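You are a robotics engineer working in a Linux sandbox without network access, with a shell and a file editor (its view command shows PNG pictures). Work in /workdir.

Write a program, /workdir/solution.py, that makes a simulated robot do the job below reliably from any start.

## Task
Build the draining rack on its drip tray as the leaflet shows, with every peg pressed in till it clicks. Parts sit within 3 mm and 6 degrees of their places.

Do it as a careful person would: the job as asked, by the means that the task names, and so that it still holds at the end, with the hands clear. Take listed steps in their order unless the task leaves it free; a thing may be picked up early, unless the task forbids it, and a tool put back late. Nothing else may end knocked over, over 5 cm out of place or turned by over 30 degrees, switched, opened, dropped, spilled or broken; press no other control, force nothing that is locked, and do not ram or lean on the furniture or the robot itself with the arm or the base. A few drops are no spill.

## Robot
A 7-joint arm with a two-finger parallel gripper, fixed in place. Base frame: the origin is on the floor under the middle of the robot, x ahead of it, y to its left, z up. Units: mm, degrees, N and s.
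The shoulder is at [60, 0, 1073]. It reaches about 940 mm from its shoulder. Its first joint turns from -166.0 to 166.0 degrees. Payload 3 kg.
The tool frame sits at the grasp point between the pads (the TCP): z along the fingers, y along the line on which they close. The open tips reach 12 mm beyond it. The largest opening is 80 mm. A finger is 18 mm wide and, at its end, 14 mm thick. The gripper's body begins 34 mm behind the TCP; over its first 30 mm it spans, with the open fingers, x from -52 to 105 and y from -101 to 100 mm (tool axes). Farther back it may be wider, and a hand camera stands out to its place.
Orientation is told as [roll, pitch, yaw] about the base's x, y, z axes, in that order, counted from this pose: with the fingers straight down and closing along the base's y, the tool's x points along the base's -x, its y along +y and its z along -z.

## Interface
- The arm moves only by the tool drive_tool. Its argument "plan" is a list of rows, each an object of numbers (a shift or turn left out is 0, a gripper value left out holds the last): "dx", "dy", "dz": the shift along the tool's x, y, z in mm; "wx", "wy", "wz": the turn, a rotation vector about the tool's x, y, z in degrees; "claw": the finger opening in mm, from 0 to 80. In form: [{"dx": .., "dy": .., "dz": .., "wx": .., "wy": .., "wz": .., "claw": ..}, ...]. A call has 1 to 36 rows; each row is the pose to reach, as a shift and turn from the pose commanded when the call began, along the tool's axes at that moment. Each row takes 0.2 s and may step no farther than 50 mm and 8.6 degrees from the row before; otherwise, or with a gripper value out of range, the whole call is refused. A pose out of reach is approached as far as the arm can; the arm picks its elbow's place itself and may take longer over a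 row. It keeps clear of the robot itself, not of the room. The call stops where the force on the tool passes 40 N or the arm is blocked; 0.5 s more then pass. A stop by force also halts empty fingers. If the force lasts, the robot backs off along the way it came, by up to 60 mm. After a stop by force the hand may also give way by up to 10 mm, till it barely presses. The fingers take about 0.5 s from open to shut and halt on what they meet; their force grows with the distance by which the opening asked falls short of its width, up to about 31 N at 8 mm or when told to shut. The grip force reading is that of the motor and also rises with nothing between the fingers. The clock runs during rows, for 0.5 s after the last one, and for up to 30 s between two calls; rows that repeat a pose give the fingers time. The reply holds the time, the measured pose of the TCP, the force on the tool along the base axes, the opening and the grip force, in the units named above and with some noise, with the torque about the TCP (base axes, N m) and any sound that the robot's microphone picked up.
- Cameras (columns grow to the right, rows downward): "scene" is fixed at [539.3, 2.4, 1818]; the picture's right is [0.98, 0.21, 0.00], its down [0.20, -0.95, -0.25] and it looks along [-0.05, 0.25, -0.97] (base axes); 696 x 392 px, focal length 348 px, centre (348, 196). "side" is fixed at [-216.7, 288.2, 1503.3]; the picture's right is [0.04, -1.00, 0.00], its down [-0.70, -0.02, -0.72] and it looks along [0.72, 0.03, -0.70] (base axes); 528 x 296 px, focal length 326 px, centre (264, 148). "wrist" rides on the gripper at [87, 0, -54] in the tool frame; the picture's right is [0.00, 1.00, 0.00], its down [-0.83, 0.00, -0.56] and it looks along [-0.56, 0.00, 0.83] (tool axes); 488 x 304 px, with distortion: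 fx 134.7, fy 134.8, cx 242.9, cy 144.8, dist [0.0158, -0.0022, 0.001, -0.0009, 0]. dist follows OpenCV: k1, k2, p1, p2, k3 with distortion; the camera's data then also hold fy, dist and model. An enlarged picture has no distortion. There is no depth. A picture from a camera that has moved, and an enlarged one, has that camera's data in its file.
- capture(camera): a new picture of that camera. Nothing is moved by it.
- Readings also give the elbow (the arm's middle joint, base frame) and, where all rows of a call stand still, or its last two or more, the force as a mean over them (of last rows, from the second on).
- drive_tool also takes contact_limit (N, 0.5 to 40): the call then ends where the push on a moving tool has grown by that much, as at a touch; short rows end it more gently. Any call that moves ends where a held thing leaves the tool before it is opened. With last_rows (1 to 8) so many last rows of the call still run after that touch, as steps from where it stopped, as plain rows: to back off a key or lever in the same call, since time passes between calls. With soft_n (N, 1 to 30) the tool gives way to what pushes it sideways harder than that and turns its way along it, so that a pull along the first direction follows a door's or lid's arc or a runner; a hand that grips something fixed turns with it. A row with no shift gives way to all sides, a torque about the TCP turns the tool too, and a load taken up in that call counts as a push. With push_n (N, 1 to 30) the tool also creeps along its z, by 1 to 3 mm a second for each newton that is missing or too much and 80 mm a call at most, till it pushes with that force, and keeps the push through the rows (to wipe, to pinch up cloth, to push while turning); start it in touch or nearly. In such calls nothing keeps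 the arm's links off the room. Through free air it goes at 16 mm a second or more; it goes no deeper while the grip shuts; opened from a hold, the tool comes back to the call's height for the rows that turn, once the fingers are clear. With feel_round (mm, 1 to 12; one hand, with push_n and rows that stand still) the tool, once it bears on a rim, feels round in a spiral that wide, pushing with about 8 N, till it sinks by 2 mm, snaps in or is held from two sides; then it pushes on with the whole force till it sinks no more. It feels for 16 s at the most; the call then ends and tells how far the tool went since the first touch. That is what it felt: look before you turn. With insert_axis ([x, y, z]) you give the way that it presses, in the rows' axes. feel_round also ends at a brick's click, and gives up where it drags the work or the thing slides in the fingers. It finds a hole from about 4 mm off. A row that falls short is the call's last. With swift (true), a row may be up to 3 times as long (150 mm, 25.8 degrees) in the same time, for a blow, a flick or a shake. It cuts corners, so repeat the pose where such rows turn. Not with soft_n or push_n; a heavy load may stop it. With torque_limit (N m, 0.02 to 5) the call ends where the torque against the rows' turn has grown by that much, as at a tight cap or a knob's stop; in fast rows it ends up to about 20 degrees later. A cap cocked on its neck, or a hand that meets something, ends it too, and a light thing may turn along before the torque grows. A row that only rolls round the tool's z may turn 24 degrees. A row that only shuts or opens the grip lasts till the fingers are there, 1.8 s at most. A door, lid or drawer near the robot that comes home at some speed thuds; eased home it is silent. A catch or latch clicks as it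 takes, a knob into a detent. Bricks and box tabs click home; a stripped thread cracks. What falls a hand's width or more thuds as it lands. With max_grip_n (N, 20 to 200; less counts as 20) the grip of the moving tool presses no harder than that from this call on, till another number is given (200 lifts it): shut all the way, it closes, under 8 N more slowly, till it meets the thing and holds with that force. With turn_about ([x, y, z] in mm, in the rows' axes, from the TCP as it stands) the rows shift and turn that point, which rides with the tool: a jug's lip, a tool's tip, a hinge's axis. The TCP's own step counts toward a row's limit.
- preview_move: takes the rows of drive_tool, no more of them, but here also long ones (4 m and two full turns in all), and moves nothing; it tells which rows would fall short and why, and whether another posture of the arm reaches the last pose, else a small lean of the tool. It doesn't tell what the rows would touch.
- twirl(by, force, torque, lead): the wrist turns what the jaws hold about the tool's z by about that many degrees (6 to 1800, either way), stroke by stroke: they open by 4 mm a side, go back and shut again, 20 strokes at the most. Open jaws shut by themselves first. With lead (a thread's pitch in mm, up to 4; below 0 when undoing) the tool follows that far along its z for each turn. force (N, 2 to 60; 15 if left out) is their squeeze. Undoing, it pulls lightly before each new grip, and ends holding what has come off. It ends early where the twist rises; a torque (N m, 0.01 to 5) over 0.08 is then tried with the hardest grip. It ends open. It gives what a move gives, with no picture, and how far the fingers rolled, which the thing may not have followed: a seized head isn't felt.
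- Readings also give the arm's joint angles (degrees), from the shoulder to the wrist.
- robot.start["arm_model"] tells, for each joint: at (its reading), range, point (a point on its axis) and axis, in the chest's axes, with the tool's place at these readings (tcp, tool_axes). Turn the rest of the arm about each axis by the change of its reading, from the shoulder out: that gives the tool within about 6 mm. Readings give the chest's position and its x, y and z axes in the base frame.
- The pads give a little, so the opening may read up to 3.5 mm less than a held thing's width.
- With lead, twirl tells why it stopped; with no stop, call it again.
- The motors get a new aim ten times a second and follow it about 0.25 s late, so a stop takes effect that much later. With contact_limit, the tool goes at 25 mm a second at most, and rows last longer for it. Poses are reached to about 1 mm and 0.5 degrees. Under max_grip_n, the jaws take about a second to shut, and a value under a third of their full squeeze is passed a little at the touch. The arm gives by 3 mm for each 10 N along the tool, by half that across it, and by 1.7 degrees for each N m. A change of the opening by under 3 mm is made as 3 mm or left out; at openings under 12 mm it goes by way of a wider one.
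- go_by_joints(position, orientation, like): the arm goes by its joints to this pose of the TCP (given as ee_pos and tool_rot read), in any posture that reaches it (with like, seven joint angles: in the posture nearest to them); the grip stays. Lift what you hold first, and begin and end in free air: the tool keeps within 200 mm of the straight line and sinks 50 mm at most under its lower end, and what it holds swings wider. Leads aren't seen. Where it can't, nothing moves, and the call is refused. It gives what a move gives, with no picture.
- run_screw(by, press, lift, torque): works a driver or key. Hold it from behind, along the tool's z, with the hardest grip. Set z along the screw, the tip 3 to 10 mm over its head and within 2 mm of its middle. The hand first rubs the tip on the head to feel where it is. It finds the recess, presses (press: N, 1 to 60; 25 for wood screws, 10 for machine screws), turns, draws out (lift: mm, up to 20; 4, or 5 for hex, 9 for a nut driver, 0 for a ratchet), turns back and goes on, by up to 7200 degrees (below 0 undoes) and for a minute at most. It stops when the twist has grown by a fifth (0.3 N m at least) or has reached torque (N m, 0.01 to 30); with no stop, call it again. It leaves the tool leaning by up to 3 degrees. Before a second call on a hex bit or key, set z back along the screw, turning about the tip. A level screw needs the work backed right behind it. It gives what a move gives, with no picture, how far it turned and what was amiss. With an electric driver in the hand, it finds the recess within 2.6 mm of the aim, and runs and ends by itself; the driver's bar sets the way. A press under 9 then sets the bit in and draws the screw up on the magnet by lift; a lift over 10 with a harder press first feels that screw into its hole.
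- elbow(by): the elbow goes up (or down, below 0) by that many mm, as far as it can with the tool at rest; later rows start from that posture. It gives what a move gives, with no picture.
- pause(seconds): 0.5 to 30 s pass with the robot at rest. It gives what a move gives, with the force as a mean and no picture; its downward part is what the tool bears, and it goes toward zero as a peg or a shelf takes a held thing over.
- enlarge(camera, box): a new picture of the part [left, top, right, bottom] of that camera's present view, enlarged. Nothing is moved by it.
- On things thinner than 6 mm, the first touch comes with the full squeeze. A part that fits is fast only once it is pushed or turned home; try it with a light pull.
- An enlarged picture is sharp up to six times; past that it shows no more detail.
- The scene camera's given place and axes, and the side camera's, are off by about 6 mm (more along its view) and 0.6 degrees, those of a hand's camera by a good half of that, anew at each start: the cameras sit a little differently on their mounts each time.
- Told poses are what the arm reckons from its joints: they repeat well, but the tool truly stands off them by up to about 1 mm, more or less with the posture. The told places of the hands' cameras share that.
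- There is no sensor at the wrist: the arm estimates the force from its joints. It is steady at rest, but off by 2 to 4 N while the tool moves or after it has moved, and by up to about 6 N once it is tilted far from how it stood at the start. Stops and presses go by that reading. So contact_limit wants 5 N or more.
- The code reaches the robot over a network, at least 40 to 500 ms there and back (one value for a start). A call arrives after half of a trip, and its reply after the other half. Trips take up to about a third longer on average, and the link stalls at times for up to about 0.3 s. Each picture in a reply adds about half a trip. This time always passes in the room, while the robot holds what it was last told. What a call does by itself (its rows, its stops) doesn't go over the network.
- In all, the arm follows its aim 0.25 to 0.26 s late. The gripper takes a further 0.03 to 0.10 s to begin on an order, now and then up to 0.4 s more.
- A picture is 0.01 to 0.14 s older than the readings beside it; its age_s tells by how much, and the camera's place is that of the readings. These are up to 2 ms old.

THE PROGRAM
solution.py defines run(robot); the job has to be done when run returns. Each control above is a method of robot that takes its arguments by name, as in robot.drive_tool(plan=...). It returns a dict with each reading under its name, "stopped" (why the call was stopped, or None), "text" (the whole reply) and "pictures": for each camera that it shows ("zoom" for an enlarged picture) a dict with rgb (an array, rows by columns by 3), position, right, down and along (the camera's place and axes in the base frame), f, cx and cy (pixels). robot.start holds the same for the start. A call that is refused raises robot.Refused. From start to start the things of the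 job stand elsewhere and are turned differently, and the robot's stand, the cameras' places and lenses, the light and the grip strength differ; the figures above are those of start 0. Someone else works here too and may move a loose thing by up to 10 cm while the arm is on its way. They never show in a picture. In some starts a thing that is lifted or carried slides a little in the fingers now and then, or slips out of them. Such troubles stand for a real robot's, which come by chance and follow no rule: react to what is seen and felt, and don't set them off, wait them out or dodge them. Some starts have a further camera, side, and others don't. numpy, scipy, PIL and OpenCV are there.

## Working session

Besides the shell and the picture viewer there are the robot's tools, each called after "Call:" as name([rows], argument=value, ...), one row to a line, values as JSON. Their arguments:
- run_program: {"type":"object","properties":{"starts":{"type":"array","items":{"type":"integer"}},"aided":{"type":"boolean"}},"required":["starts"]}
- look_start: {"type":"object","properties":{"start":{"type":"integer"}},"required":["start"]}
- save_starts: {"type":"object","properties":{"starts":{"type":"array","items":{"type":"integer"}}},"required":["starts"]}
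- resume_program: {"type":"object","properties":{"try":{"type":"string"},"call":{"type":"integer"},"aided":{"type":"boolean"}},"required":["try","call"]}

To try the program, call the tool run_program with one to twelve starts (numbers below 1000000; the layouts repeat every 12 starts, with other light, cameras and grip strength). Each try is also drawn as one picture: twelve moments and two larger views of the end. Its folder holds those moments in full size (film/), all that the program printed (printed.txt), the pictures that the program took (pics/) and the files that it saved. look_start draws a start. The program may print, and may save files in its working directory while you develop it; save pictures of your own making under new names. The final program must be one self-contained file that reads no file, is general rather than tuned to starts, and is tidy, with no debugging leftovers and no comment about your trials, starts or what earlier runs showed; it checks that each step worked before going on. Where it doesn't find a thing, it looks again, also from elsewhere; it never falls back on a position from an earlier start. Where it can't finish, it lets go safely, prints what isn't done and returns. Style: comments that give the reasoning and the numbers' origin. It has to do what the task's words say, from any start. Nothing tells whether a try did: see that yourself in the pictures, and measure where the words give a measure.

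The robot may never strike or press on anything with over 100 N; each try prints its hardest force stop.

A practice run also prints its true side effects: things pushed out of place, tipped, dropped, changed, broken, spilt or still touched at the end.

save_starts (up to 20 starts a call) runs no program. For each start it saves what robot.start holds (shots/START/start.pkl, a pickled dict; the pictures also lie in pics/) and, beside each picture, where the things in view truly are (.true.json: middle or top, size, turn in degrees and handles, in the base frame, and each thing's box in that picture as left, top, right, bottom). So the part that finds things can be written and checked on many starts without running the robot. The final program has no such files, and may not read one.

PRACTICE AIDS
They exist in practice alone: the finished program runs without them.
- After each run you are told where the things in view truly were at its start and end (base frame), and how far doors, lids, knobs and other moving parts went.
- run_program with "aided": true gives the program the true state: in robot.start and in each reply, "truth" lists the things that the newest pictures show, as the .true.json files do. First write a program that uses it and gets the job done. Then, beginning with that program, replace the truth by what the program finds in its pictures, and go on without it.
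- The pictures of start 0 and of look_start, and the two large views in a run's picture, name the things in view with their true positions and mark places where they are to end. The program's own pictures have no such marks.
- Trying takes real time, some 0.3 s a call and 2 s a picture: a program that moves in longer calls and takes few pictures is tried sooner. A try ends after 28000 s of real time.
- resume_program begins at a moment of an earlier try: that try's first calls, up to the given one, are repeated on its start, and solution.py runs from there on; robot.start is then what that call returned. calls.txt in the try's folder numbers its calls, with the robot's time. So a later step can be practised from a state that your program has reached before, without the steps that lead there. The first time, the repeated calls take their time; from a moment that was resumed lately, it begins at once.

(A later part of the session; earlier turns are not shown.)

```bash
cd /workdir; cat src/p3_plan.py
```

```text
# ---------------------------------------------------------------------------------------------- room

class HeightMap:
    """The highest point over each 2 mm cell of the bench, in the tray's frame.

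    What is clear of this map at some pose is clear straight above it too, so the hand always comes
    from above and leaves upward.
    """

    CELL, ORIGIN, SIZE = 2, np.array([-900, -500]), (950, 550)

    def __init__(self, tray, parts):
        self.tray, self.to_tray = tray, inv(tray)
        ticks = [o + self.CELL * np.arange(n) for o, n in zip(self.ORIGIN, self.SIZE)]
        u, v = np.meshgrid(*ticks, indexing="ij")
        heights = np.full(self.SIZE, TABLE_Z, np.float32)
        heights[self.within(u, v, BOARD_AREA)] = BOARD_Z
        heights[self.within(u, v, TRAY_AREA)] = RIM_Z
        heights[self.within(u, v, TRAY_AREA, -8)] = 0
        things = [(FITTINGS, tray), (HOLDER, tray)] + [(part.kind.shape, part.pose) for part in parts]
        for shape, T in things:
            points = apply(self.to_tray @ T, shape.skin(1.5))
            np.maximum.at(heights, self.cells(points), points[:, 2])
        self.solid = heights
        # The leaflet leans back by about 50 degrees, somewhere behind the tray: a ramp keeps the hand off.
        ramp = np.minimum(TABLE_Z + (v - 160) * np.tan(np.radians(55)), 330)
        behind = self.within(u, v, ((-450, 260), (160, 600)))
        self.maps = {0: np.where(behind, np.maximum(heights, ramp), heights).astype(np.float32)}

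    @staticmethod
    def within(u, v, area, margin=0):
        (u0, u1), (v0, v1) = area
        return (u >= u0 - margin) & (u <= u1 + margin) & (v >= v0 - margin) & (v <= v1 + margin)

    def cells(self, points):
        return tuple(np.clip((points[..., k] - self.ORIGIN[k]) / self.CELL + 0.5, 0, self.SIZE[k] - 1).astype(int)
                     for k in (0, 1))

    def top(self, points, margin):
        """The greatest height within margin of points in the tray's frame (margin below 0: the least)."""
        if margin not in self.maps:
            size = 2 * (abs(margin) // self.CELL) + 1
            disc = cv2.getStructuringElement(cv2.MORPH_ELLIPSE, (size, size))
            self.maps[margin] = (cv2.dilate if margin > 0 else cv2.erode)(self.maps[0], disc)
        return self.maps[margin][self.cells(points)]

    def lift(self, T, points):
        """How far points that ride on the poses T stay above what is truly under them."""
        points = apply(self.to_tray @ T, points)
        return (points[..., 2] - self.solid[self.cells(points)]).min(-1)

    def clearance(self, T, points, margin):
        """How far points that ride on the poses T stay above whatever lies within margin of them."""
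        points = apply((self.to_tray @ T).astype(np.float32), points.astype(np.float32))
        return (points[..., 2] - self.top(points, margin)).min(-1)


# ------------------------------------------------------------------------------------------ planning

@dataclass
class Plan:
    pick: np.ndarray     # the tool where it takes the part
    opening: float       # of the fingers on their way down
    width: float         # of the part between them
    in_hand: np.ndarray  # the part in the tool's frame
    target: np.ndarray   # where the part goes
    final: bool          # whether that is its seat


class Planner:
    """Chooses how to hold a part, and where to put it down in between if no one hold does the job.

    Costs are rough grades: 0 is ideal, and putting a part down once more costs REGRIP.
    """

    REGRIP = 5
    RELEASE = 10     # the fingers open by this much to let go
    MOST_LEAN = 78   # of the tool from straight down; beyond that the wrist comes too near the bench
    PRESS_LEAN = 45  # at more of a lean a peg is only stood in its hole, and then gripped anew from above

    def __init__(self, arm, room):
        self.arm, self.room = arm, room

    def rate(self, tools, openings):
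        """The cost of having the tool at each of these poses, with the fingers at these openings."""
        room = self.room
        fingers = both_fingers(FINGER.skin(7), openings)
        cost = np.where(room.clearance(tools, fingers, 2) > 0.5, 0.0, np.inf)
        ok = np.isfinite(cost)
        cost[ok] += np.where(room.clearance(tools[ok], HAND.skin(12), 6) > 2, 0, np.inf)
        ok = np.isfinite(cost)
        if not ok.any():
            return cost
        tools = tools[ok]
        _, strain, pivots = self.arm.solve(tools)
        reached = np.isfinite(strain)
        if reached.any():  # the hand also has to get away again: back along itself, then up
            away = raised(tools[reached] @ pose(-30 * Z), 100)
            strain[reached] = np.maximum(strain[reached], self.arm.solve(away)[1])
        # Forearm and wrist are about 60 thick in radius, round the line from the elbow to the flange.
        links = np.stack([(pivots[:, 3] + pivots[:, 4]) / 2, pivots[:, 4], apply(tools, -207 * Z[None])[:, 0]], 1)
        strain[room.clearance(pose(), links, 60) < 75] = np.inf
        tight = (room.clearance(tools, fingers[ok], 6) < 2.5) * 0.5 + (room.clearance(tools, HAND.skin(12), 12) < 6) * 1.5
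        lean = angle(tools[:, :3, 2], -Z)
        cost[ok] = strain + tight + (lean / 30) ** 2 + 2 * (lean > 65)
        return cost

    def grade(self, kind, places, spare, misfit=3):
        """For the part at each place and each hold: the best symmetry's cost, its index and the tool's pose.

        The fingers always close along a level line; the pads turn a part that is askew by up to misfit.
        """
        grips, widths, _ = kind.grips
        tools = places[:, None, None] @ grips
        closing = tools[..., :3, 1]
        askew = np.degrees(np.arcsin(np.clip(abs(closing[..., 2]), 0, 1)))
        usable = (askew < misfit) & (angle(tools[..., :3, 2], -Z) < self.MOST_LEAN)
        level = closing[usable] * (1, 1, 0)
        turns = swing(closing[usable], level / norm(level, axis=1, keepdims=True))
        tools[usable] = nudged(tools[usable], np.c_[np.zeros_like(turns), turns])
        openings = np.broadcast_to(np.minimum(widths + spare, 80)[:, None], usable.shape)
        cost = np.full(usable.shape, np.inf)
        for chunk in np.array_split(np.argwhere(usable), usable.sum() // 2000 + 1):
            at = tuple(chunk.T)
            cost[at] = self.rate(tools[at], openings[at]) + askew[at] / 15
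        # Of equal ways, take the one with the camera on the robot's side: the wrist turns least.
        outward = tools[..., :3, 3] - self.arm.shoulder
        cost += 0.1 * (1 + np.sum(tools[..., :2, 0] * outward[..., :2], -1) / norm(outward[..., :2], axis=-1))
        best = cost.argmin(2)
        return cost.min(2), best, np.take_along_axis(tools, best[..., None, None, None], 2)[:, :, 0]

    def stopovers(self, kind, near, avoid=None):
        """Poses in which the part could be put down on a free, flat piece of the board, and their costs."""
        room = self.room
        (u0, u1), (v0, v1) = BOARD_AREA
        spots = np.array([(u, v, BOARD_Z) for u in range(u0, u1, 15) for v in range(v0, v1, 15)], float)
        reach = norm(apply(room.tray, spots)[:, :2] - self.arm.shoulder[:2], axis=1)
        crowded = sum(np.clip(room.top(spots, margin) - RIM_Z, 0, 60) / 60 for margin in (40, 70, 110))
        cost = crowded + abs(reach - 580) / 150 + norm(apply(room.tray, spots) - near, axis=1) / 500
        if avoid is not None:
            cost += 5 * (norm(apply(room.tray, spots) - avoid, axis=1) < 300)
        places, costs = [], []
        for rest, rest_cost in kind.rests:
            if rest_cost is None:
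                continue
            for yaw in (0,) if kind.is_round and rest[2, 2] > 0.9 else range(0, 360, 45):
                turned = about(Z, yaw) @ rest
                skin = apply(turned, kind.shape.skin(8))
                feet = spots[:, None] + skin[skin[:, 2] < skin[:, 2].min() + 25]
                flat = (room.top(feet, 24).max(1) <= BOARD_Z) & (room.top(feet, -10).min(1) >= BOARD_Z)
                if flat.any():
                    best = np.where(flat, cost, np.inf).argmin()
                    places.append(room.tray @ pose(spots[best] - kind.shape.lowest(turned) * Z) @ turned)
                    costs.append(self.REGRIP + rest_cost + cost[best] / 2)
        return np.array(places), np.array(costs)

    def parking(self, part, in_hand, width):
        """Where a part can be put down as it is held now."""
        stops, costs = self.stopovers(part.kind, part.pose[:3, 3])
        if len(stops):
            places = (stops[:, None] @ part.kind.symmetries).reshape(-1, 4, 4)
            tools = places @ inv(in_hand)
            costs = np.repeat(costs, len(part.kind.symmetries))
            costs[(abs(tools[:, 2, 1]) > 0.1) | (angle(tools[:, :3, 2], -Z) > self.MOST_LEAN + 5)] = np.inf
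            ok = np.isfinite(costs)
            costs[ok] += self.rate(tools[ok], np.full(ok.sum(), min(80, width + 24)))
            if np.isfinite(costs.min()):
                return places[costs.argmin()]
        raise Trouble("there is no place to put it down")

    def run_up(self, tool, opening):
        """From where the tool comes to this pose, as a shift: back along itself if that is free, else up."""
        back = -30 * tool[:3, 2]
        poses = pose(np.outer((0.33, 0.67, 1), back)) @ tool
        free = (self.room.clearance(poses, HAND.skin(12), 6).min() > 2
                and self.room.clearance(poses, both_fingers(FINGER.skin(7), opening), 2).min() > 0.5)
        return back if free else 30 * Z

    def plan(self, part, seat, rng=None):
        """The next handling of the part, or None. With rng, good holds are shuffled, to get another one."""
        kind = part.kind
        grips, widths, hold_cost = kind.grips
        if rng is not None:
            hold_cost = hold_cost + rng.uniform(0, 1.5, len(hold_cost))
        # Open wide where there is room, as that forgives an error in the part's place.
        spares = (24, 10)
        T = part.pose
        if kind.is_round:  # count its turns from a level line: across the arm's reach, or across itself
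            level = np.cross(Z, T[:3, 3] - self.arm.shoulder if abs(T[2, 2]) > 0.995 else T[:3, 2])
            level = np.cross(np.cross(T[:3, 2], level), T[:3, 2])
            level /= norm(level)
            T = frame([np.cross(level, T[:3, 2]), level, T[:3, 2]], T[:3, 3])
        graded = [self.grade(kind, T[None], spare, misfit=25) for spare in spares]
        pick_costs = np.array([g[0][0] + penalty for g, penalty in zip(graded, (0, 0.7))])
        pick_cost = pick_costs.min(0)

        places = seat[None]
        cost, symmetry, tools = self.grade(kind, places, self.RELEASE)
        lean = angle(tools[..., :3, 2], -Z)
        # Seating wants a straight, firm hold.
        cost += np.where(kind.clicks & (lean > self.PRESS_LEAN), self.REGRIP - 1, 2 * (lean / 30) ** 2 + hold_cost)
        onward = cost  # for each place and hold: the cost from putting the part down there to the end
        if np.min(pick_cost + hold_cost + onward) > self.REGRIP + 2:
            stops, stop_costs = self.stopovers(kind, part.pose[:3, 3])
            if len(stops):
                stop_cost, stop_symmetry, _ = self.grade(kind, stops, spares[0])
                for _ in range(3):  # a bar on its side may need three: into the open, on end, upright
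                    remaining = (stop_cost + hold_cost + onward.min(0)).min(1)
                    onward = np.vstack([cost, stop_cost + (stop_costs + remaining)[:, None]])
                places, symmetry = np.vstack([places, stops]), np.vstack([symmetry, stop_symmetry])
        total = pick_cost + hold_cost + onward
        if not np.isfinite(total.min()):
            return None
        place, hold = np.unravel_index(total.argmin(), total.shape)
        choice = pick_costs[:, hold].argmin()
        return Plan(pick=graded[choice][2][0, hold], opening=min(widths[hold] + spares[choice], 80),
                    width=widths[hold], in_hand=inv(grips[hold, symmetry[place, hold]]),
                    target=places[place], final=place == 0)
```

```bash
cd /workdir; cat src/p4_vision.py
```

```text
# --------------------------------------------------------------------------------------------- vision

# Each material is a line in the plane of log(red / green) and log(green / blue), from glare to deep
# shade, with the tray taken as white. They were read off wrist pictures under varied light.
MATERIALS = {
    "board": [(0.09, 0.00), (0.24, 0.20)],
    "table": [(-0.17, 0.12), (-0.13, 0.03), (-0.05, -0.02)],
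    "dark": [(0.00, 0.00), (0.00, -0.08)],  # all that is grey; of that only the dark counts
    "green": [(-0.40, 0.13), (-0.90, 0.22)],
    "pale wood": [(0.01, 0.10), (0.10, 0.22), (0.20, 0.29), (0.32, 0.52)],
    "red wood": [(0.27, 0.27), (0.40, 0.42), (0.50, 0.60)],
}


def sigmoid(x):
    return 0.5 + 0.5 * np.tanh(x / 2)


def sample(image, pixels):
    """The image's values at a two-dimensional array of pixel places."""
    pixels = pixels.astype(np.float32)
    return cv2.remap(image, pixels[..., 0], pixels[..., 1], cv2.INTER_LINEAR, borderMode=cv2.BORDER_REPLICATE)


class Camera:
    """What is learnt about a camera: how it truly sits against its told pose, and its colour cast."""

    def __init__(self):
        self.mount, self.white = pose(), np.full(3, 215.0)


class View:
    """An enlarged, so undistorted, picture; for the wrist camera with the tool's pose and opening."""

    def __init__(self, picture, camera, tool=None, opening=None):
        self.rgb = picture["rgb"].astype(np.float32)
        self.size = np.array(self.rgb.shape[1::-1])
        self.f, self.centre = picture["f"], np.array([picture["cx"], picture["cy"]]) - 0.5
        self.told = frame([picture["right"], picture["down"], picture["along"]], picture["position"])
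        self.camera, self.tool, self.opening = camera, tool, opening
        self.depths, self.likeness = None, {}

    @property
    def pose(self):
        return self.told @ self.camera.mount

    def project(self, points):
        """Pixels of points in the camera's frame."""
        return self.centre + self.f * points[..., :2] / np.maximum(points[..., 2:], 1)

    def cells(self, points, border=0):
        """The row and column of each point, and whether it lies in the picture."""
        pixels = self.project(points)
        inside = ((pixels >= border) & (pixels <= self.size - 1 - border)).all(-1) & (points[..., 2] > 10)
        pixels = np.clip(pixels + 0.5, 0, self.size - 1).astype(int)
        return (pixels[..., 1], pixels[..., 0]), inside

    def cover(self, parts=()):
        """Notes for each pixel how far off the hand or one of these parts is there."""
        body = HAND.skin(3)
        hand = np.vstack([both_fingers(FINGER.skin(1.5), self.opening), body[body[:, 0] < 30]])
        points = np.vstack([apply(self.tool, hand)] + [apply(p.pose, p.kind.shape.skin(1.5)) for p in parts])
        points = apply(inv(self.pose), points)
        cells, inside = self.cells(points)
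        depths = np.full(self.rgb.shape[:2], np.inf, np.float32)
        np.minimum.at(depths, (cells[0][inside], cells[1][inside]), points[inside, 2])
        size = 2 * int(self.f / 110) + 3  # closes the gaps between the points, from 100 mm on
        self.depths = cv2.erode(depths, np.ones((size, size), np.uint8))

    def like(self, colour):
        """How much each pixel looks like this material, from 0 to 1."""
        if not self.likeness:
            white = self.camera.white
            logs = np.log(cv2.GaussianBlur(self.rgb, (0, 0), 0.8) * (white[1] / white).astype(np.float32) + 4)
            tint = (logs[..., 0] - logs[..., 1]) + 1j * (logs[..., 1] - logs[..., 2])
            gaps = {}
            for name, line in MATERIALS.items():
                line = [complex(*point) for point in line]
                gaps[name] = np.min([abs(tint - a - (b - a) * np.clip(((tint - a) / (b - a)).real, 0, 1))
                                     for a, b in zip(line, line[1:])], axis=0)
            for name, gap in gaps.items():
                rival = np.min([g for other, g in gaps.items() if other != name], axis=0)
                self.likeness[name] = sigmoid((rival - gap) / 0.02).astype(np.float32)
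            self.likeness["dark"] *= sigmoid((np.log(0.5 * white[1]) - logs[..., 1]) / 0.12)
            washed_out = sigmoid((self.rgb[..., :2].min(2) - 247) / 2)  # glare leaves pale wood no colour
            self.likeness["pale wood"] = np.maximum(self.likeness["pale wood"], 0.6 * washed_out)
        return self.likeness[colour]


def outline(view, shape, T):
    """Points about 3 pixels apart on the visible edges of a shape at the pose T in the camera's frame.

    Gives the points in the shape's frame, their outward normals in the picture and their inner colours.
    """
    eye = inv(T)[:3, 3]
    loops = [(corners, colour, False) for corners, colour in zip(shape.pieces, shape.colours)]
    loops += [(corners, colour, True) for corners, facing, colour in shape.marks
              if angle(facing, (eye - corners[0]) / norm(eye - corners[0])) < 78]
    body = np.zeros(view.rgb.shape[:2], np.uint8)
    found = [(np.zeros((0, 3)), np.zeros((0, 2)), np.zeros(0, object), np.zeros(0, bool))]
    for corners, colour, is_mark in loops:
        seen = apply(T, corners)
        if seen[:, 2].min() < 5:
            continue
        pixels = view.project(seen)
        a = cv2.convexHull(pixels.astype(np.float32), returnPoints=False)[:, 0]
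        if not is_mark:
            cv2.fillConvexPoly(body, np.round(pixels[a] * 16).astype(np.int32), 1, shift=4)
        b = np.roll(a, -1)
        sides = pixels[b] - pixels[a]
        lengths = norm(sides, axis=1) + 1e-9
        ends = np.cumsum(lengths)
        along = np.arange(1.5, ends[-1], 3)
        i = np.searchsorted(ends, along)
        near, far = (ends[i] - along) / seen[a[i], 2], (along - ends[i] + lengths[i]) / seen[b[i], 2]
        points = corners[a[i]] + (corners[b[i]] - corners[a[i]]) * (far / (near + far))[:, None]
        normals = sides[i, ::-1] * (1, -1) / lengths[i, None]
        found.append((points, normals, np.full(len(i), colour, object), np.full(len(i), is_mark)))
    points, normals, colours, marked = (np.concatenate(column) for column in zip(*found))
    seen = apply(T, points)
    cells, keep = view.cells(seen, border=5)
    beyond, _ = view.cells(seen + np.c_[normals, np.zeros(len(seen))] * seen[:, 2:] * 2.5 / view.f)
    keep &= marked | (body[beyond] == 0)  # where two pieces meet there is no edge
    if view.depths is not None:
        keep &= view.depths[cells] > seen[:, 2] - 6
    return points[keep], normals[keep], colours[keep]


def edges(view, pixels, normals, colours, reach):
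    """The four best edges within reach along each normal: their offsets in pixels and their strengths."""
    steps = np.arange(-int(reach) - 3, int(reach) + 3.1, 0.5)
    lines = pixels[:, None] + steps[:, None] * normals[:, None]
    sideways = (normals[:, ::-1] * (1, -1))[:, None]
    profile = sum(sample(view.rgb, lines + k * sideways) for k in (-1, 0, 1)) / 3
    slope = 2 * gaussian_filter1d(profile, 1.8, axis=1, order=1)
    steep = norm(slope, axis=2)
    strength = np.tanh(norm(slope / (profile + 25), axis=2) / 0.08)
    for colour in set(colours) - {None}:  # an edge counts more where the part's own colour ends
        mine = colours == colour
        ending = -2 * gaussian_filter1d(sample(view.like(colour), lines[mine]), 3, axis=1, order=1)
        strength[mine] *= 0.4 + 0.6 * np.tanh(np.maximum(ending, -0.03) / 0.1)
    before, after = np.roll(steep, 1, 1), np.roll(steep, -1, 1)
    strength *= (steep >= before) & (steep > after) & (abs(steps) <= reach)
    offsets = steps + np.clip(0.25 * (before - after) / (before - 2 * steep + after - 1e-6), -0.5, 0.5)
    best = np.argsort(-strength, axis=1)[:, :4]
    return np.take_along_axis(offsets, best, 1), np.take_along_axis(strength, best, 1)


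@dataclass
class Match:
    values: np.ndarray
    support: float  # the share of the visible outline that lies on an edge of the picture
    length: int     # points on the visible outline
    detail: float   # as support, but ends and notches, which alone fix some value, count as much as long sides

    @property
    def quality(self):
        return (self.support + self.detail) / 2


def fit(scene, doubt, reaches):
    """Finds the values that lay outlines on the pictures' edges.

    scene(values) lists (view, shape, pose in that camera's frame). doubt is how far each value may be
    expected to lie from 0, and reaches how far edges are sought in each round, in mm.
    """
    doubt = np.array(doubt, float)
    values = np.zeros(len(doubt))
    for reach in reaches:
        varied = [scene(values + step) for step in 0.01 * np.eye(len(values))]
        found = []
        for k, (view, shape, T) in enumerate(scene(values)):
            points, normals, colours = outline(view, shape, T)
            if len(points) < 5:
                continue
            seen = apply(T, points)
            pixels, scale = view.project(seen), view.f / np.median(seen[:, 2])
            slopes = [np.sum((view.project(apply(other[k][2], points)) - pixels) * normals, 1) / 0.01
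                      for other in varied]
            span = np.clip(reach * scale, 2.5, 40)
            found.append((np.transpose(slopes), *edges(view, pixels, normals, colours, span),
                          np.full(len(points), span), np.full(len(points), max(1.0, 0.6 * scale))))
        if not found:
            return Match(values, 0.0, 0, 0.0)
        slopes, offsets, strengths, spans, slack = (np.concatenate(column) for column in zip(*found))
        step, rows = np.zeros(len(values)), np.arange(len(slopes))
        for share in (0.8, 0.6, 0.45, 0.35, 0.3, 0.3):  # each point trusts the strong edge near the fit so far
            misses = offsets - (slopes @ step)[:, None]
            weights = strengths / (1 + (misses / (share * spans[:, None])) ** 2) ** 2
            choice = weights.argmax(1)
            weighted = slopes.T * weights[rows, choice] / 4  # neighbours err alike: taken as 2 pixels each
            step = np.linalg.solve(weighted @ slopes + np.diag(doubt ** -2),
                                   weighted @ offsets[rows, choice] - values / doubt ** 2)
        values = values + step
    misses = offsets - (slopes @ step)[:, None]
    hits = np.max(np.minimum(1, strengths / 0.3) * (abs(misses) < slack[:, None]), axis=1)
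    leverage = np.sum(slopes @ inv(slopes.T @ slopes + np.diag(doubt ** -2)) * slopes, 1)
    return Match(values, hits.mean(), len(hits), np.average(hits, weights=leverage + 1e-9))


def freedom(T, shifts, turns):
    """Six steps for nudged(): these shifts along T's axes and these turns about them."""
    return block_diag(T[:3, :3].T * np.array(shifts)[:, None], T[:3, :3].T * np.array(turns)[:, None])


def looseness(kind, T, size):
    """Steps that each move the part's outline by about size; a long part slides more easily lengthwise."""
    half = np.vstack(kind.shape.pieces).max(0)
    radii = np.sqrt(np.sum(half ** 2) - half ** 2)
    return freedom(T, size * np.maximum(1, half / 35), np.minimum(2 * size, np.degrees(size / radii)))


def fit_pose(views, shape, guess, steps, reaches=(4, 2.5, 1.5, 1)):
    """Fits a pose that may differ from the guess by about one of each of the steps."""
    steps = steps[steps.any(1)]
    cameras, count = [inv(view.pose) for view in views], len(steps)
    # The arm's told poses are up to 1 mm off, so each of several views may shift a little on its own.
    play = 0.4 * (len(views) > 1)

    def scene(values):
        T = nudged(guess, values[:count] @ steps)
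        shifts = pose(play * values[count:].reshape(-1, 2) @ (X, Y))
        return [(view, shape, shift @ camera @ T) for view, camera, shift in zip(views, cameras, shifts)]

    match = fit(scene, np.ones(count + 2 * len(views)), reaches)
    return nudged(guess, match.values[:count] @ steps), match


def contrast(views, shape, T, tries, gap):
    """For poses near T: how unlike the picture is gap mm inside and outside the outline, from 0 to 1."""
    total, count = np.zeros(len(tries)), 40  # what shows only a short piece of outline counts for less
    for view in views:
        camera = inv(view.pose)
        points, normals, colours = outline(view, shape, camera @ T)
        if len(points) < 5:
            continue
        every = len(points) // 120 + 1
        points, normals, colours = points[::every], normals[::every], colours[::every]
        seen = apply(camera @ tries, points)
        pixels = view.project(seen)
        across = normals * np.clip(gap * view.f / np.median(seen[..., 2]), 1.5, 15)
        inner, outer = sample(view.rgb, pixels - across), sample(view.rgb, pixels + across)
        strength = np.tanh(norm((inner - outer) / ((inner + outer) / 2 + 25), axis=2) / 0.4)
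        for colour in set(colours) - {None}:
            mine, like = colours == colour, view.like(colour)
            ending = sample(like, (pixels - across)[:, mine]) - sample(like, (pixels + across)[:, mine])
            strength[:, mine] = 0.3 * strength[:, mine] + 0.7 * ending
        total, count = total + every * strength.sum(1), count + every * len(points)
    return total / count


def grope(views, shape, T, steps):
    """Homes in on a pose from several steps off, by ever closer random tries. Gives it with its contrast."""
    rng = np.random.default_rng(0)
    for size in (1.5, 1.2, 1, 0.8, 0.6, 0.4, 0.25):
        moves = rng.normal(0, size, (250, len(steps))) @ steps
        scores = contrast(views, shape, T, nudged(T, moves), 3.5 * size)
        T = nudged(T, moves[np.argsort(-scores)[:8]].mean(0))
    return T, contrast(views, shape, T, T[None], 1.5)[0]


def shown(views, colour, points):
    """The colour's likeness summed over the views at these points, and how many views see each one."""
    total = count = 0
    for view in views:
        cells, inside = view.cells(apply(inv(view.pose).astype(np.float32), points.astype(np.float32)))
        inside &= view.depths[cells] > 1e6  # what a known thing may account for is left out
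        total, count = total + view.like(colour)[cells] * inside, count + inside
    return total, count


def evidence(views, kind, poses):
    """How much more of its colours the views show on the part than round it, for a stack of poses."""
    score = 0
    for colour, on, off in kind.probes:
        total, count = shown(views, colour, apply(poses, np.vstack([on, off])))
        share = (total + 0.05) / (count + 0.25)  # a point that no view sees counts as 0.2
        score = score + share[:, :len(on)].mean(1) - 0.6 * share[:, len(on):].mean(1)
    return score / len(kind.probes)


def candidates(views, kind, room, near=None):
    """Poses in which the views may show such a part, each with its contrast, the likeliest first."""
    grid = np.mgrid[-620:720:6, -260:300:6, :1]
    spots = grid.reshape(3, -1).T.astype(float)
    spots[:, 2] = room.solid[room.cells(spots)]
    wanted = True if near is None else norm(apply(room.tray, spots)[:, :2] - near[:2], axis=1) < 160
    colour, on, _ = kind.probes[0]
    middle, skin = pose(-on.mean(0)), spread(kind.shape.skin(3), 60)
    found = []
    for rest, _ in kind.rests:
        turned = rest @ middle
        places = spots - kind.shape.lowest(turned) * Z
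        total, seen = shown(views, colour, apply(room.tray, places))
        share = (total / (seen + 0.5)).reshape(grid.shape[1:3])
        # No part is over 55 wide: a wider patch of its colour is furniture. Thin lines are colour fringes.
        share = cv2.morphologyEx(share, cv2.MORPH_TOPHAT, np.ones((11, 11), np.uint8))
        share = cv2.GaussianBlur(share, (0, 0), 1).ravel() * wanted
        best = np.argsort(-share)[:700]
        best = best[share[best] > 0.15]
        if not len(best):
            continue
        yaws = [0] if kind.is_round and abs(rest[2, 2]) > 0.9 else np.arange(0, 360, 7)
        poses = room.tray @ (pose(places[best, None], np.multiply.outer(yaws, Z)) @ turned).reshape(-1, 4, 4)
        poses = raised(poses, -room.lift(poses, skin))
        scores = np.concatenate([evidence(views, kind, part) for part in np.array_split(poses, len(yaws) // 8 + 1)])
        for _ in range(4):
            if scores.max() > 0.15:
                T = poses[scores.argmax()]
                scores[norm((poses - T)[:, :3, 3], axis=1) < 30] = 0
                T, score = grope(views, kind.shape, T, looseness(kind, T, 3.5))
                if -8 < room.lift(T, skin) < 8:  # it neither floats nor sinks
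                    found.append((T, score))
    return sorted(found, key=lambda item: -item[1])


def lookalikes(kind, T):
    """Poses that look much like T: a bar rolled onto another face, the divider with its fins turned."""
    if kind is DIVIDER:
        return T @ about(Z, (0, 30, 60))
    return T[None] if kind.is_round else T @ about(X, (0, 90, 180, 270))


def laid_flat(kind, T, room):
    """The nearest pose in which the part rests flat on the table, the board or the tray's floor."""
    ups = np.array([(rest @ symmetry)[2, :3] for rest, _ in kind.rests for symmetry in kind.symmetries])
    up = T[:3, :3] @ ups[np.argmax(ups @ T[2, :3])]
    flat = nudged(T, np.r_[0, 0, 0, swing(up, Z)])
    gaps = room.tray[2, 3] + np.array([TABLE_Z, BOARD_Z, 0]) - kind.shape.lowest(flat)
    return raised(flat, gaps[abs(gaps).argmin()])


def measure(views, kind, guess, room):
    """The exact pose of a loose part from close views, and how well it matches."""
    shape, skin = kind.shape, kind.shape.skin(4)
    groped, _ = grope(views, shape, guess, looseness(kind, guess, 2.5))
    fits = [fit_pose(views, shape, T, looseness(kind, T, 2)) for T in lookalikes(kind, groped)]
    # A pose that floats or sinks by more than the pictures' error is unlikely.
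    scores = [match.quality - np.clip(abs(room.lift(T, skin)) - 3, 0, 8) / 40 for T, match in fits]
    # Pictures tell tilt and height least well. So a pose that rests flat wins if it fits about as well.
    for T in (*lookalikes(kind, guess), fits[np.argmax(scores)][0]):
        flat = laid_flat(kind, T, room)
        flat, _ = grope(views, shape, flat, looseness(kind, flat, 2.5) * (1, 1, 0, 0, 0, 1))
        fits.append(fit_pose(views, shape, flat, np.diag((2, 2, 0.3, 0, 0, 2)), (2.5, 1.5, 1)))
        scores.append(fits[-1][1].quality + 0.06)
    T, match = fits[np.argmax(scores)]
    sunk = -room.lift(T, skin)
    return raised(T, sunk * (0 < sunk < 3)), match


def measure_hold(view, kind, expected):
    """The pose of a part in the fingers, where it can only slide and turn flat between the pads."""
    x, y, z = view.tool[:3, :3].T
    lever = np.cross(np.radians(y), (expected - view.tool)[:3, 3])
    slips = np.array([np.r_[x, 0, 0, 0], np.r_[z, 0, 0, 0], np.r_[lever, y]])
    play = np.array([np.r_[0.5 * y, 0, 0, 0], np.r_[0, 0, 0, 0.3 * x], np.r_[0, 0, 0, 0.3 * z],
                     np.r_[0, 0, 0, expected[:3, 2] * 3 * (kind is DIVIDER)]])
    down = -(x[2] * slips[0] + z[2] * slips[1])

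    def best_of(starts, freedom):
        fits = [fit_pose([view], kind.shape, nudged(expected, start), np.vstack([freedom, play]), (3, 2, 1.5, 1))
                for start in starts]
        scores = [match.detail - 0.05 * start.any() - norm(turn_of(T @ inv(expected))) / 100
                  for start, (T, match) in zip(starts, fits)]
        return max(scores), fits[np.argmax(scores)]

    # Sliding straight down is by far the likeliest. One picture can be read in several ways, so a
    # part that has also turned must show well and fit clearly better. Pegs are too light to turn.
    score, best = best_of(np.outer(range(0, 28, 3), down), np.vstack([0.5 * slips, 0.7 * down]))
    if score < 0.65 and not kind.clicks:
        others = np.array(list(itertools.product((-4, 0, 4), (-5, 0, 5, 10, 15), (-12, -6, 0, 6, 12))))
        other_score, other = best_of(others @ slips, 2 * slips)
        if other_score > score + 0.1 and other[1].length > 100:
            return other
    return best


def measure_miss(view, kind, held, seat, carrier):
    """For a peg that stands on the rim of its hole: its pose, and its seat, as one and the same picture shows them.

    The touch tells the foot's height, which a picture from one side can't.
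    """
    foot, rim = kind.foot(held), kind.foot(raised(seat, kind.entry))
    ray = foot - view.pose[:3, 3]
    held = pose(ray * (rim[2] - 0.5 - foot[2]) / ray[2]) @ held
    tilts = [np.r_[np.cross(np.radians(axis), held[:3, 3] - foot), axis] for axis in (X, Y)]
    held, _ = fit_pose([view], kind.shape, held, np.vstack([np.diag((1.5, 1.5, 0.2, 0, 0, 0)), tilts]), (2.5, 1.5, 1))
    shape, T = carrier
    seen, match = fit_pose([view], shape, T, np.diag((1.0, 1, 0, 0, 0, 0.3)), (2.5, 1.5, 1))
    return held, seen @ inv(T) @ seat if match.support > 0.5 else seat


def crispness(view, T):
    """How sharply the shading steps across the end of a plate peg at T that points to the camera."""
    eye = (inv(T) @ view.pose)[:3, 3]
    radii, heights = np.transpose([(1.5, -40), *FOOT, (6, -35)])
    along = np.linspace(0, 3, 61)
    radii, heights = (np.interp(along, range(4), values) for values in (radii, heights * -np.sign(eye[2])))
    turns = np.arctan2(eye[1], eye[0]) + np.radians(np.arange(-52, 53, 3))[:, None]
    points = np.stack(np.broadcast_arrays(radii * np.cos(turns), radii * np.sin(turns), heights), -1)
    shade = np.log(sample(view.rgb, view.project(apply(inv(view.pose) @ T, points))).mean(2) + 10)
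    slopes = np.diff(shade.reshape(5, 7, -1).mean(1))
    return norm(slopes - gaussian_filter1d(slopes, 5, axis=1)) / (norm(slopes) + 0.03)


def match_tray(view, around, span, cell, margin, yaws, heights):
    """Slides a plan of the tray and its surroundings over the picture, as seen from above.

    Tries each yaw and floor height within span of the point around. Gives the likeness and the pose.
    """
    (u0, u1), (v0, v1) = TRAY_AREA
    corner = np.array([u0 - margin[0], v0 - margin[1]])
    v, u = np.mgrid[corner[1]:v1 + margin[1]:cell, corner[0]:u1 + margin[0]:cell]
    plan = np.full(u.shape + (2,), (-0.14, -0.15), np.float32)  # redness and brightness against the tray's
    plan[HeightMap.within(u, v, BOARD_AREA)] = 0.21, -0.7
    plan[HeightMap.within(u, v, TRAY_AREA)] = 0, 0
    green = np.round((FITTINGS.skin(3)[:, :2] - corner) / cell).astype(int)
    plan[green[:, 1], green[:, 0]] = -0.4, -0.6
    plan[np.hypot(u - RING[0], v - RING[1]) < 27] = 0, 0
    logs = np.log(cv2.GaussianBlur(view.rgb, (0, 0), 1) + 4)
    channels = [logs[..., 0] - logs[..., 1], np.ascontiguousarray(logs[..., 1])]
    rows, columns = (n + 2 * int(span / cell) for n in u.shape)
    grid = np.stack([*np.mgrid[:rows, :columns][::-1], np.zeros((rows, columns))], -1) * cell
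    grid[..., :2] += corner - int(span / cell) * cell
    best = (-1, None)
    for yaw, height in itertools.product(yaws, heights):
        T = pose((*around[:2], height), yaw * Z)
        pixels = view.project(apply(inv(view.pose) @ raised(T, RIM_Z), grid))
        likeness = sum(weight * cv2.matchTemplate(sample(channel, pixels), plan[..., k].copy(), cv2.TM_CCOEFF_NORMED)
                       for k, (channel, weight) in enumerate(zip(channels, (0.7, 0.3))))
        _, peak, _, where = cv2.minMaxLoc(likeness)
        if peak > best[0]:
            best = (peak, T @ pose((*((np.array(where) - int(span / cell)) * cell), 0)))
    return best


def pad_edges(opening):
    """Two sharp edges of each black pad, on the camera's side: its tip and its back."""
    lines = both_fingers(np.array([(9, 2.5, 9.4), (9, 7.5, 9.4), (9, 9.2, 0), (9, 9.2, 8)]), opening)
    return Shape([], None, [(line, X, None) for line in lines.reshape(4, 2, 3)])


def calibrate(views, pad_views, tray):
    """Fits the tray's pose and the wrist camera's mount together; the pads tie the camera to the tool."""
    all_pads = [(view, pad_edges(view.opening)) for view in pad_views]
    camera = views[0].camera
    for pads, reaches in (([], (10, 8, 6, 4, 3)), (all_pads, (5, 3, 2, 1.5, 1, 1))):
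        mount = camera.mount

        def scene(values):
            undo = inv(mount @ pose(values[:3], values[3:6]))
            trays = pose(values[10:].reshape(-1, 3)) @ nudged(tray, np.r_[values[6:9], 0, 0, values[9]])
            return ([(view, FITTINGS, undo @ inv(view.told) @ T) for view, T in zip(views, trays)]
                    + [(view, shape, undo @ inv(view.told) @ view.tool) for view, shape in pads])

        # The mount's shift and turn, the tray's shift and yaw, and the error of the arm's pose in each view.
        match = fit(scene, (3, 3, 5, 0.5, 0.5, 0.5, 10, 10, 15, 3) + (0.5, 0.5, 0.5) * len(views), reaches)
        camera.mount = mount @ pose(match.values[:3], match.values[3:6])
        tray = nudged(tray, np.r_[match.values[6:9], 0, 0, match.values[9]])
    return tray, match


def tray_white(views, tray):
    """The colour of the bare tray, leaving out what is overexposed."""
    floor = apply(tray, np.mgrid[-60:61:6, -80:81:6, :1].reshape(3, -1).T)
    colours = []
    for view in views:
        cells, inside = view.cells(apply(inv(view.pose), floor))
        colours.append(view.rgb[cells][inside])
    colours = np.vstack(colours)
    limit = max(245, np.percentile(colours.max(1), 10))
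    return np.median(colours[colours.max(1) <= limit], axis=0)


def is_there(views, shape, T, match):
    """True fits rest on edges for over 0.7 of the outline and have a contrast over 0.55; false ones far less."""
    return match.length > 25 and match.support > 0.62 and contrast(views, shape, T, T[None], 1.5)[0] > 0.3
```

```bash
cd /workdir; sed -n 1,290p src/p5_job.py
```

```text
# ------------------------------------------------------------------------------------------------ job

@dataclass(eq=False)
class Part:
    kind: Kind
    pose: np.ndarray
    seat: np.ndarray = None  # set once it has been put in its place
    strayed: bool = False    # it fell or was moved, so a peg may have changed ends


class Job:
    BENCH_Z = 750  # about the height of the bench; the tray's own is then measured
    # An empty hand travels this high over the tray: above the tallest part, even one that was moved.
    SAFE_HEIGHT = 165
    # Shifts away from the robot, the smallest first, for a pose in free air that is too far or too near.
    DETOURS = np.array(sorted(range(-400, 201, 20), key=abs))

    def __init__(self, robot):
        self.robot, self.arm = robot, Arm(robot)
        self.camera = Camera()
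        self.lens = robot.start["pictures"]["wrist"]
        self.eye = inv(self.arm.pose) @ View(self.lens, self.camera).told  # in the tool's frame
        self.tray, self.parts = None, []
        self.load = None  # the held part and its pose in the tool's frame
        self.rng = np.random.default_rng(0)

    def others(self, part):
        return [other for other in self.parts if other is not part]

    def room(self, without=None):
        return HeightMap(self.tray, self.others(without))

    # ---- moving and looking

    def travel(self, goal, claw=None):
        """Up, across and down: as low as is safe with a part, so that one that slips doesn't fall far."""
        arm = self.arm
        height = 0
        if self.tray is not None:
            openings = np.linspace(arm.width, arm.width if claw is None else claw, 3)
            points = [HAND.skin(12), *both_fingers(FINGER.skin(7), openings)]
            if self.load:
                points.append(apply(self.load[1], self.load[0].kind.shape.skin(8)))
            else:
                height = self.tray[2, 3] + self.SAFE_HEIGHT
            way = np.vstack([arm.aim[None], arm.path(goal, 12, 4)])
            room = self.room(self.load and self.load[0])
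            height = max(height, np.max(way[:, 2, 3] + 15 - room.clearance(way, np.vstack(points), 20)))
        (*rise, top), (*descent, over) = self.climb(arm.aim, height), self.climb(goal, height)
        for via in (*rise, top)[1:]:
            arm.go(via)
        arm.go(over, claw)
        for via in descent[::-1]:
            arm.go(via)

    def climb(self, T, height):
        """The way from T straight up to this height. If that is out of reach, it bends after 100 mm."""
        if height < T[2, 3] + 1:
            return [T]
        top = raised(T, height - T[2, 3])
        if height < T[2, 3] + 100 or np.isfinite(self.arm.solve(top[None])[1][0]):
            return [T, top]
        outward = about(Z, self.arm.bearing(top[:3, 3]))[:3, 0]
        return [T, raised(T, 100), self.arm.eased(pose(np.outer(self.DETOURS, outward)) @ top)]

    def shoot(self, points=None, zoom=4):
        """A wrist picture from where the hand is: of all that it sees, or closed in on these points."""
        size = np.array(self.lens["rgb"].shape[1::-1])
        middle, share = size / 2, 1
        if points is not None:
            seen = apply(inv(self.arm.pose @ self.eye), points)
            pixels = (self.lens["cx"], self.lens["cy"]) + self.lens["f"] * seen[:, :2] / np.maximum(seen[:, 2:], 10)
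            low, high = np.clip(pixels.min(0) - 14, 0, size), np.clip(pixels.max(0) + 14, 0, size)
            share = np.clip(np.max((high - low) / size), 1 / zoom, 1)
            middle = np.clip((low + high) / 2, share * size / 2, size - share * size / 2)
        box = np.r_[middle - share * size / 2, middle + share * size / 2]
        reply = self.arm.listen(self.robot.enlarge(camera="wrist", box=[int(round(edge)) for edge in box]))
        return View(reply["pictures"]["zoom"], self.camera, self.arm.pose, self.arm.width)

    def hover(self, point, height, ahead=0, aside=0, yaw=0, lean=0, claw=80):
        """Takes the hand over a point, the camera on the robot's side; or as near to that as it can."""
        bearing = self.arm.bearing(point)
        shifts = self.DETOURS
        offsets = np.c_[ahead + shifts, np.full(len(shifts), aside), height + np.maximum(-shifts, 0) / 3]
        poses = pose(point, bearing * Z) @ pose(offsets, yaw * Z) @ about(Y, -lean) @ DOWN
        if self.tray is not None:
            poses = self.over_all(raised(poses, np.maximum(self.tray[2, 3] + self.SAFE_HEIGHT - poses[:, 2, 3], 0)), claw)
        self.travel(self.arm.eased(poses), claw)

    def over_all(self, poses, opening):
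        """The poses, raised where need be so that the hand stays 30 mm clear of all that is known."""
        hand = np.vstack([HAND.skin(12), both_fingers(FINGER.skin(7), opening)])
        return raised(poses, np.maximum(30 - self.room().clearance(poses, hand, 30), 0))

    def look(self, part, T, yaw=0):
        """Two close views, 110 mm apart, of a part that is thought to be at T."""
        corners = apply(T, np.vstack(part.kind.shape.pieces))
        top = np.r_[T[:2, 3], corners[:, 2].max()]
        offsets = corners - top
        radii = norm(offsets[:, :2], axis=1)
        facing = about(Z, self.arm.bearing(top))[:3, :3]
        # Views from along a lying part would tell little of its height: they are taken across it.
        across = np.cross(Z, offsets[radii.argmax()]) / radii.max() if radii.max() > 35 else facing[:, 1]
        nearer = 1 if (self.arm.pose[:3, 3] - top) @ across > 0 else -1
        views = []
        for side in (nearer, -nearer):
            ahead, aside, _ = 55 * side * across @ facing
            self.hover(top, 85 + 0.7 * radii.max(), ahead, aside, yaw)
            views.append(self.shoot(corners))
            views[-1].cover(self.others(part))
        return views

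    # ---- finding things

    def find_tray(self):
        """Finds the tray from the ceiling, then from above it, and calibrates the wrist camera on it."""
        arm, middle = self.arm, np.array([[np.mean(TRAY_AREA[0]), 0, 0]])
        for swivel in (0, -70, 70):  # the arm may hide too much: then it swings aside
            if swivel:
                aside = about(Z, arm.bearing(arm.pose[:3, 3]) + swivel)
                self.travel(pose(arm.shoulder) @ aside @ pose((400, 0, 50)) @ DOWN)
            size = self.robot.start["pictures"]["scene"]["rgb"].shape
            view = View(self.robot.enlarge(camera="scene", box=[0, 0, size[1], size[0]])["pictures"]["zoom"], Camera())
            axis = view.pose[:3, 2]
            centre = view.pose[:3, 3] + axis * (self.BENCH_Z - view.pose[2, 3]) / axis[2]
            likeness, rough = match_tray(view, centre, 600, 8, (330, 130), range(0, 360, 5), [self.BENCH_Z])
            if likeness < 0.45:
                continue
            centre = apply(rough, middle)[0]
            self.hover(centre, 300, ahead=-40)
            wide = self.shoot()
            yaws = turn_of(rough)[2] + np.add.outer((0, 180), range(-8, 9, 2)).ravel()
            likeness, tray = match_tray(wide, centre, 130, 3, (40, 40), yaws, self.BENCH_Z + np.arange(-48, 49, 8))
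            if likeness < 0.65:
                continue
            self.tray = tray
            # Views from different distances, sides and leans tell the camera's errors from the tray's place.
            centre, corners = apply(tray, middle)[0], apply(tray, np.vstack(FITTINGS.pieces))
            views, pad_views = [self.shoot(corners)], []
            for height, ahead, yaw, lean in ((200, -70, 0, 25), (200, -20, 80, 0), (200, -20, -80, 0), (180, 30, 0, -22)):
                self.hover(centre, height, ahead, yaw=yaw, lean=lean)
                views.append(self.shoot(corners))
            for opening in (30, 70):  # leaning back, the camera has the white tray behind the pads
                self.hover(tray[:3, 3], 130, ahead=-45, lean=-22, claw=opening)
                pad_views.append(self.shoot(apply(arm.pose, both_fingers(FINGER.skin(7), opening))))
            self.camera.white = tray_white(views, tray)
            self.tray, match = calibrate(views, pad_views, tray)
            if match.support > 0.7:
                return
            self.tray, self.camera.mount = None, pose()
        raise Trouble("the tray was not found")

    def survey(self, spots, yaw=0):
        """Wide views from high over these places in the tray's frame."""
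        views = []
        for spot in apply(self.tray, np.array(spots, float)):
            self.hover(spot, 290, ahead=-50, yaw=yaw)
            views.append(self.shoot(apply(pose(spot, self.arm.bearing(spot) * Z),
                                          block((-200, 230), (-280, 280), (0,)))))
        return views

    def survey_bench(self, again=False):
        along = np.arange(-420, 600, 190) + 95 * again
        if norm(self.arm.pose[:3, 3] - apply(self.tray, 600 * X[None])) < 600:
            along = along[::-1]
        return self.survey([(u, 40 if again else -30, 0) for u in along], yaw=40 * again)

    def confirm(self, part, guess):
        """Looks closely where the part may be, and takes its pose from that if it is there."""
        room, views = self.room(part), self.look(part, guess)
        T, match = measure(views, part.kind, guess, room)
        if 0.55 < match.support < 0.76:  # in doubt: glare and shadows fall differently from another side
            views += self.look(part, T, yaw=60)
            T, match = max((measure(views, part.kind, start, room) for start in (guess, T)),
                           key=lambda item: item[1].quality)
        twin = any(other.kind is part.kind and norm((other.pose - T)[:3, 3]) < 10 for other in self.others(part))
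        if twin or not is_there(views, part.kind.shape, T, match):
            return False
        known = part.pose is not None and norm((T - part.pose)[:3, 3]) < 25 and angle(T[:3, 2], part.pose[:3, 2]) < 45
        part.pose = T
        if part.kind is PEG and not known:
            self.tell_ends(part)
        return True

    def tell_ends(self, peg):
        """Looks at both ends of a peg that has fallen, from 45 degrees above: the crisper one is its foot."""
        peg.strayed = True
        if abs(peg.pose[2, 2]) > 0.9:  # one that still stands is taken to be the right way up
            peg.pose = peg.pose @ UPSIDE_DOWN if peg.pose[2, 2] < 0 else peg.pose
            return
        axis, scores = peg.pose[:3, 2], []
        bearing = self.arm.bearing(peg.pose[:3, 3])
        yaw = (np.degrees(np.arctan2(axis[1], axis[0])) - bearing) % 180 - 90  # the hand's length along the peg
        for end in (-1, 1):
            eye = peg.pose[:3, 3] + 140 * end * axis * (1, 1, 0)
            above = pose(eye + 55 * Z, (bearing + yaw) * Z) @ pose(60 * X) @ DOWN
            self.travel(self.arm.eased(self.over_all(pose(np.outer(self.DETOURS, about(Z, bearing)[:3, 0])) @ above, 80)), 80)
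            view = self.shoot(apply(peg.pose, 40 * end * Z[None]), zoom=6)
            view.cover(self.others(peg))
            T, match = fit_pose([view], PEG.shape, peg.pose, freedom(peg.pose, (0.7, 0.7, 0.7), (0.5, 0.5, 0)), (2, 1))
            scores.append(crispness(view, T))
        if scores[1] > scores[0]:
            peg.pose = peg.pose @ UPSIDE_DOWN

    def search(self, part, views, near=None):
        for view in views:
            view.cover(self.others(part))
        found = candidates(views, part.kind, self.room(part), near)
        return any(self.confirm(part, T) for T, score in found[:3] if score > 0.3)

    def locate(self, part):
        """Finds a part afresh: where it was last, then round there, then all over the bench, twice."""
        if self.confirm(part, part.pose):
            return
        last = part.pose[:3, 3]
        spot = apply(inv(self.tray), last[None])[0] * (1, 1, 0)
        if not (self.search(part, self.survey([spot - 80 * X, spot + 80 * X]), last)
                or self.search(part, self.survey_bench()) or self.search(part, self.survey_bench(again=True))):
            raise Trouble("it was not found")

    def find_parts(self):
        """Pegs are looked for in their holder when their turn comes; all other parts lie anywhere."""
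        for kind, rows, half in ((PEG, HOLDER_PLATE_V, 40), (TALL_PEG, [HOLDER_TALL_V], 65)):
            self.parts += [Part(kind, self.tray @ pose((u, v, BOARD_Z + half))) for v in rows for u in HOLDER_U]
        missing = [POT, DIVIDER, RAIL, RAIL, BEARER, BEARER]
        for again in (False, True):
            views = self.survey_bench(again)
            for kind in list(missing):
                part = Part(kind, None)
                if self.search(part, views):
                    self.parts.append(part)
                    missing.remove(kind)
            if not missing:
                return
        raise Trouble("not found: " + ", ".join(kind.name for kind in missing))

    def notice_changes(self, part):
        """Loose parts nearby that are no longer where they were are found again, so as not to hit them."""
        view = self.shoot()
        for other in self.others(part):
            if other.seat is None and not other.kind.clicks and norm((other.pose - part.pose)[:3, 3]) < 330:
                view.cover(self.others(other))
                T, match = fit_pose([view], other.kind.shape, other.pose, np.diag((2.0, 2, 0, 0, 0, 1)), (4, 3))
                if match.length > 25 and match.support < 0.45:
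                    self.locate(other)

    # ---- handling

    def take(self, part, plan):
        arm, shape, room = self.arm, part.kind.shape, self.room(part)
        run_up = Planner(arm, room).run_up(plan.pick, plan.opening)
        start = pose(run_up) @ plan.pick
        # A last look, with the finger tips clear of the part: it may have been moved meanwhile.
        above = raised(start, max(0, apply(part.pose, shape.skin(8))[:, 2].max() + 25 - start[2, 3]))
        self.travel(above, plan.opening)
        view = self.shoot(apply(part.pose, shape.skin(8)))
        view.cover(self.others(part))
        T, match = fit_pose([view], shape, part.pose, np.diag((2.0, 2, 0.3, 0.3, 0.3, 1)))
        if match.length > 40 and (match.support < 0.5 or norm((T - part.pose)[:3, 3]) > 4):
            raise Trouble("it is no longer where it was")
        if above[2, 3] > start[2, 3] + 1 and arm.slide((start - arm.aim)[:3, 3], 10):
            raise Trouble("the hand met something")
        arm.settle(start)
        if arm.slide(-run_up, 10) and norm((arm.pose - plan.pick)[:3, 3]) > 3:
            arm.slide(run_up / 2)
            raise Trouble("the fingers met something")
        if room.lift(plan.pick, both_fingers(FINGER.skin(7), plan.opening)) < 1.5 and not arm.state["stopped"]:
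            arm.slide(-3 * Z, 6, stride=1)  # a thin part that lies flat needs the tips right down on the bench
        arm.grip(0)
        if not plan.width - 3.5 < arm.width < plan.width + 2:  # the pads give by up to 3.5
            arm.grip(plan.opening)
            raise Trouble("the fingers did not close on it as they should")
        offset = (inv(arm.pose) @ plan.pick)[:3, 3] * (1, 0, 1)  # across the pads it has been centred
        arm.holding, self.load = True, (part, pose(offset) @ plan.in_hand)

    def check_hold(self):
        """Sees how the part truly sits in the fingers."""
        part, in_hand = self.load
        expected = self.arm.pose @ in_hand
        view = self.shoot(apply(expected, part.kind.shape.skin(8)))
        view.cover()
        T, match = measure_hold(view, part.kind, expected)
        self.load = part, inv(view.tool) @ T
        return view

    def tool_for(self, target):
        """The tool's pose for having the held part at the target."""
        part, in_hand = self.load
```

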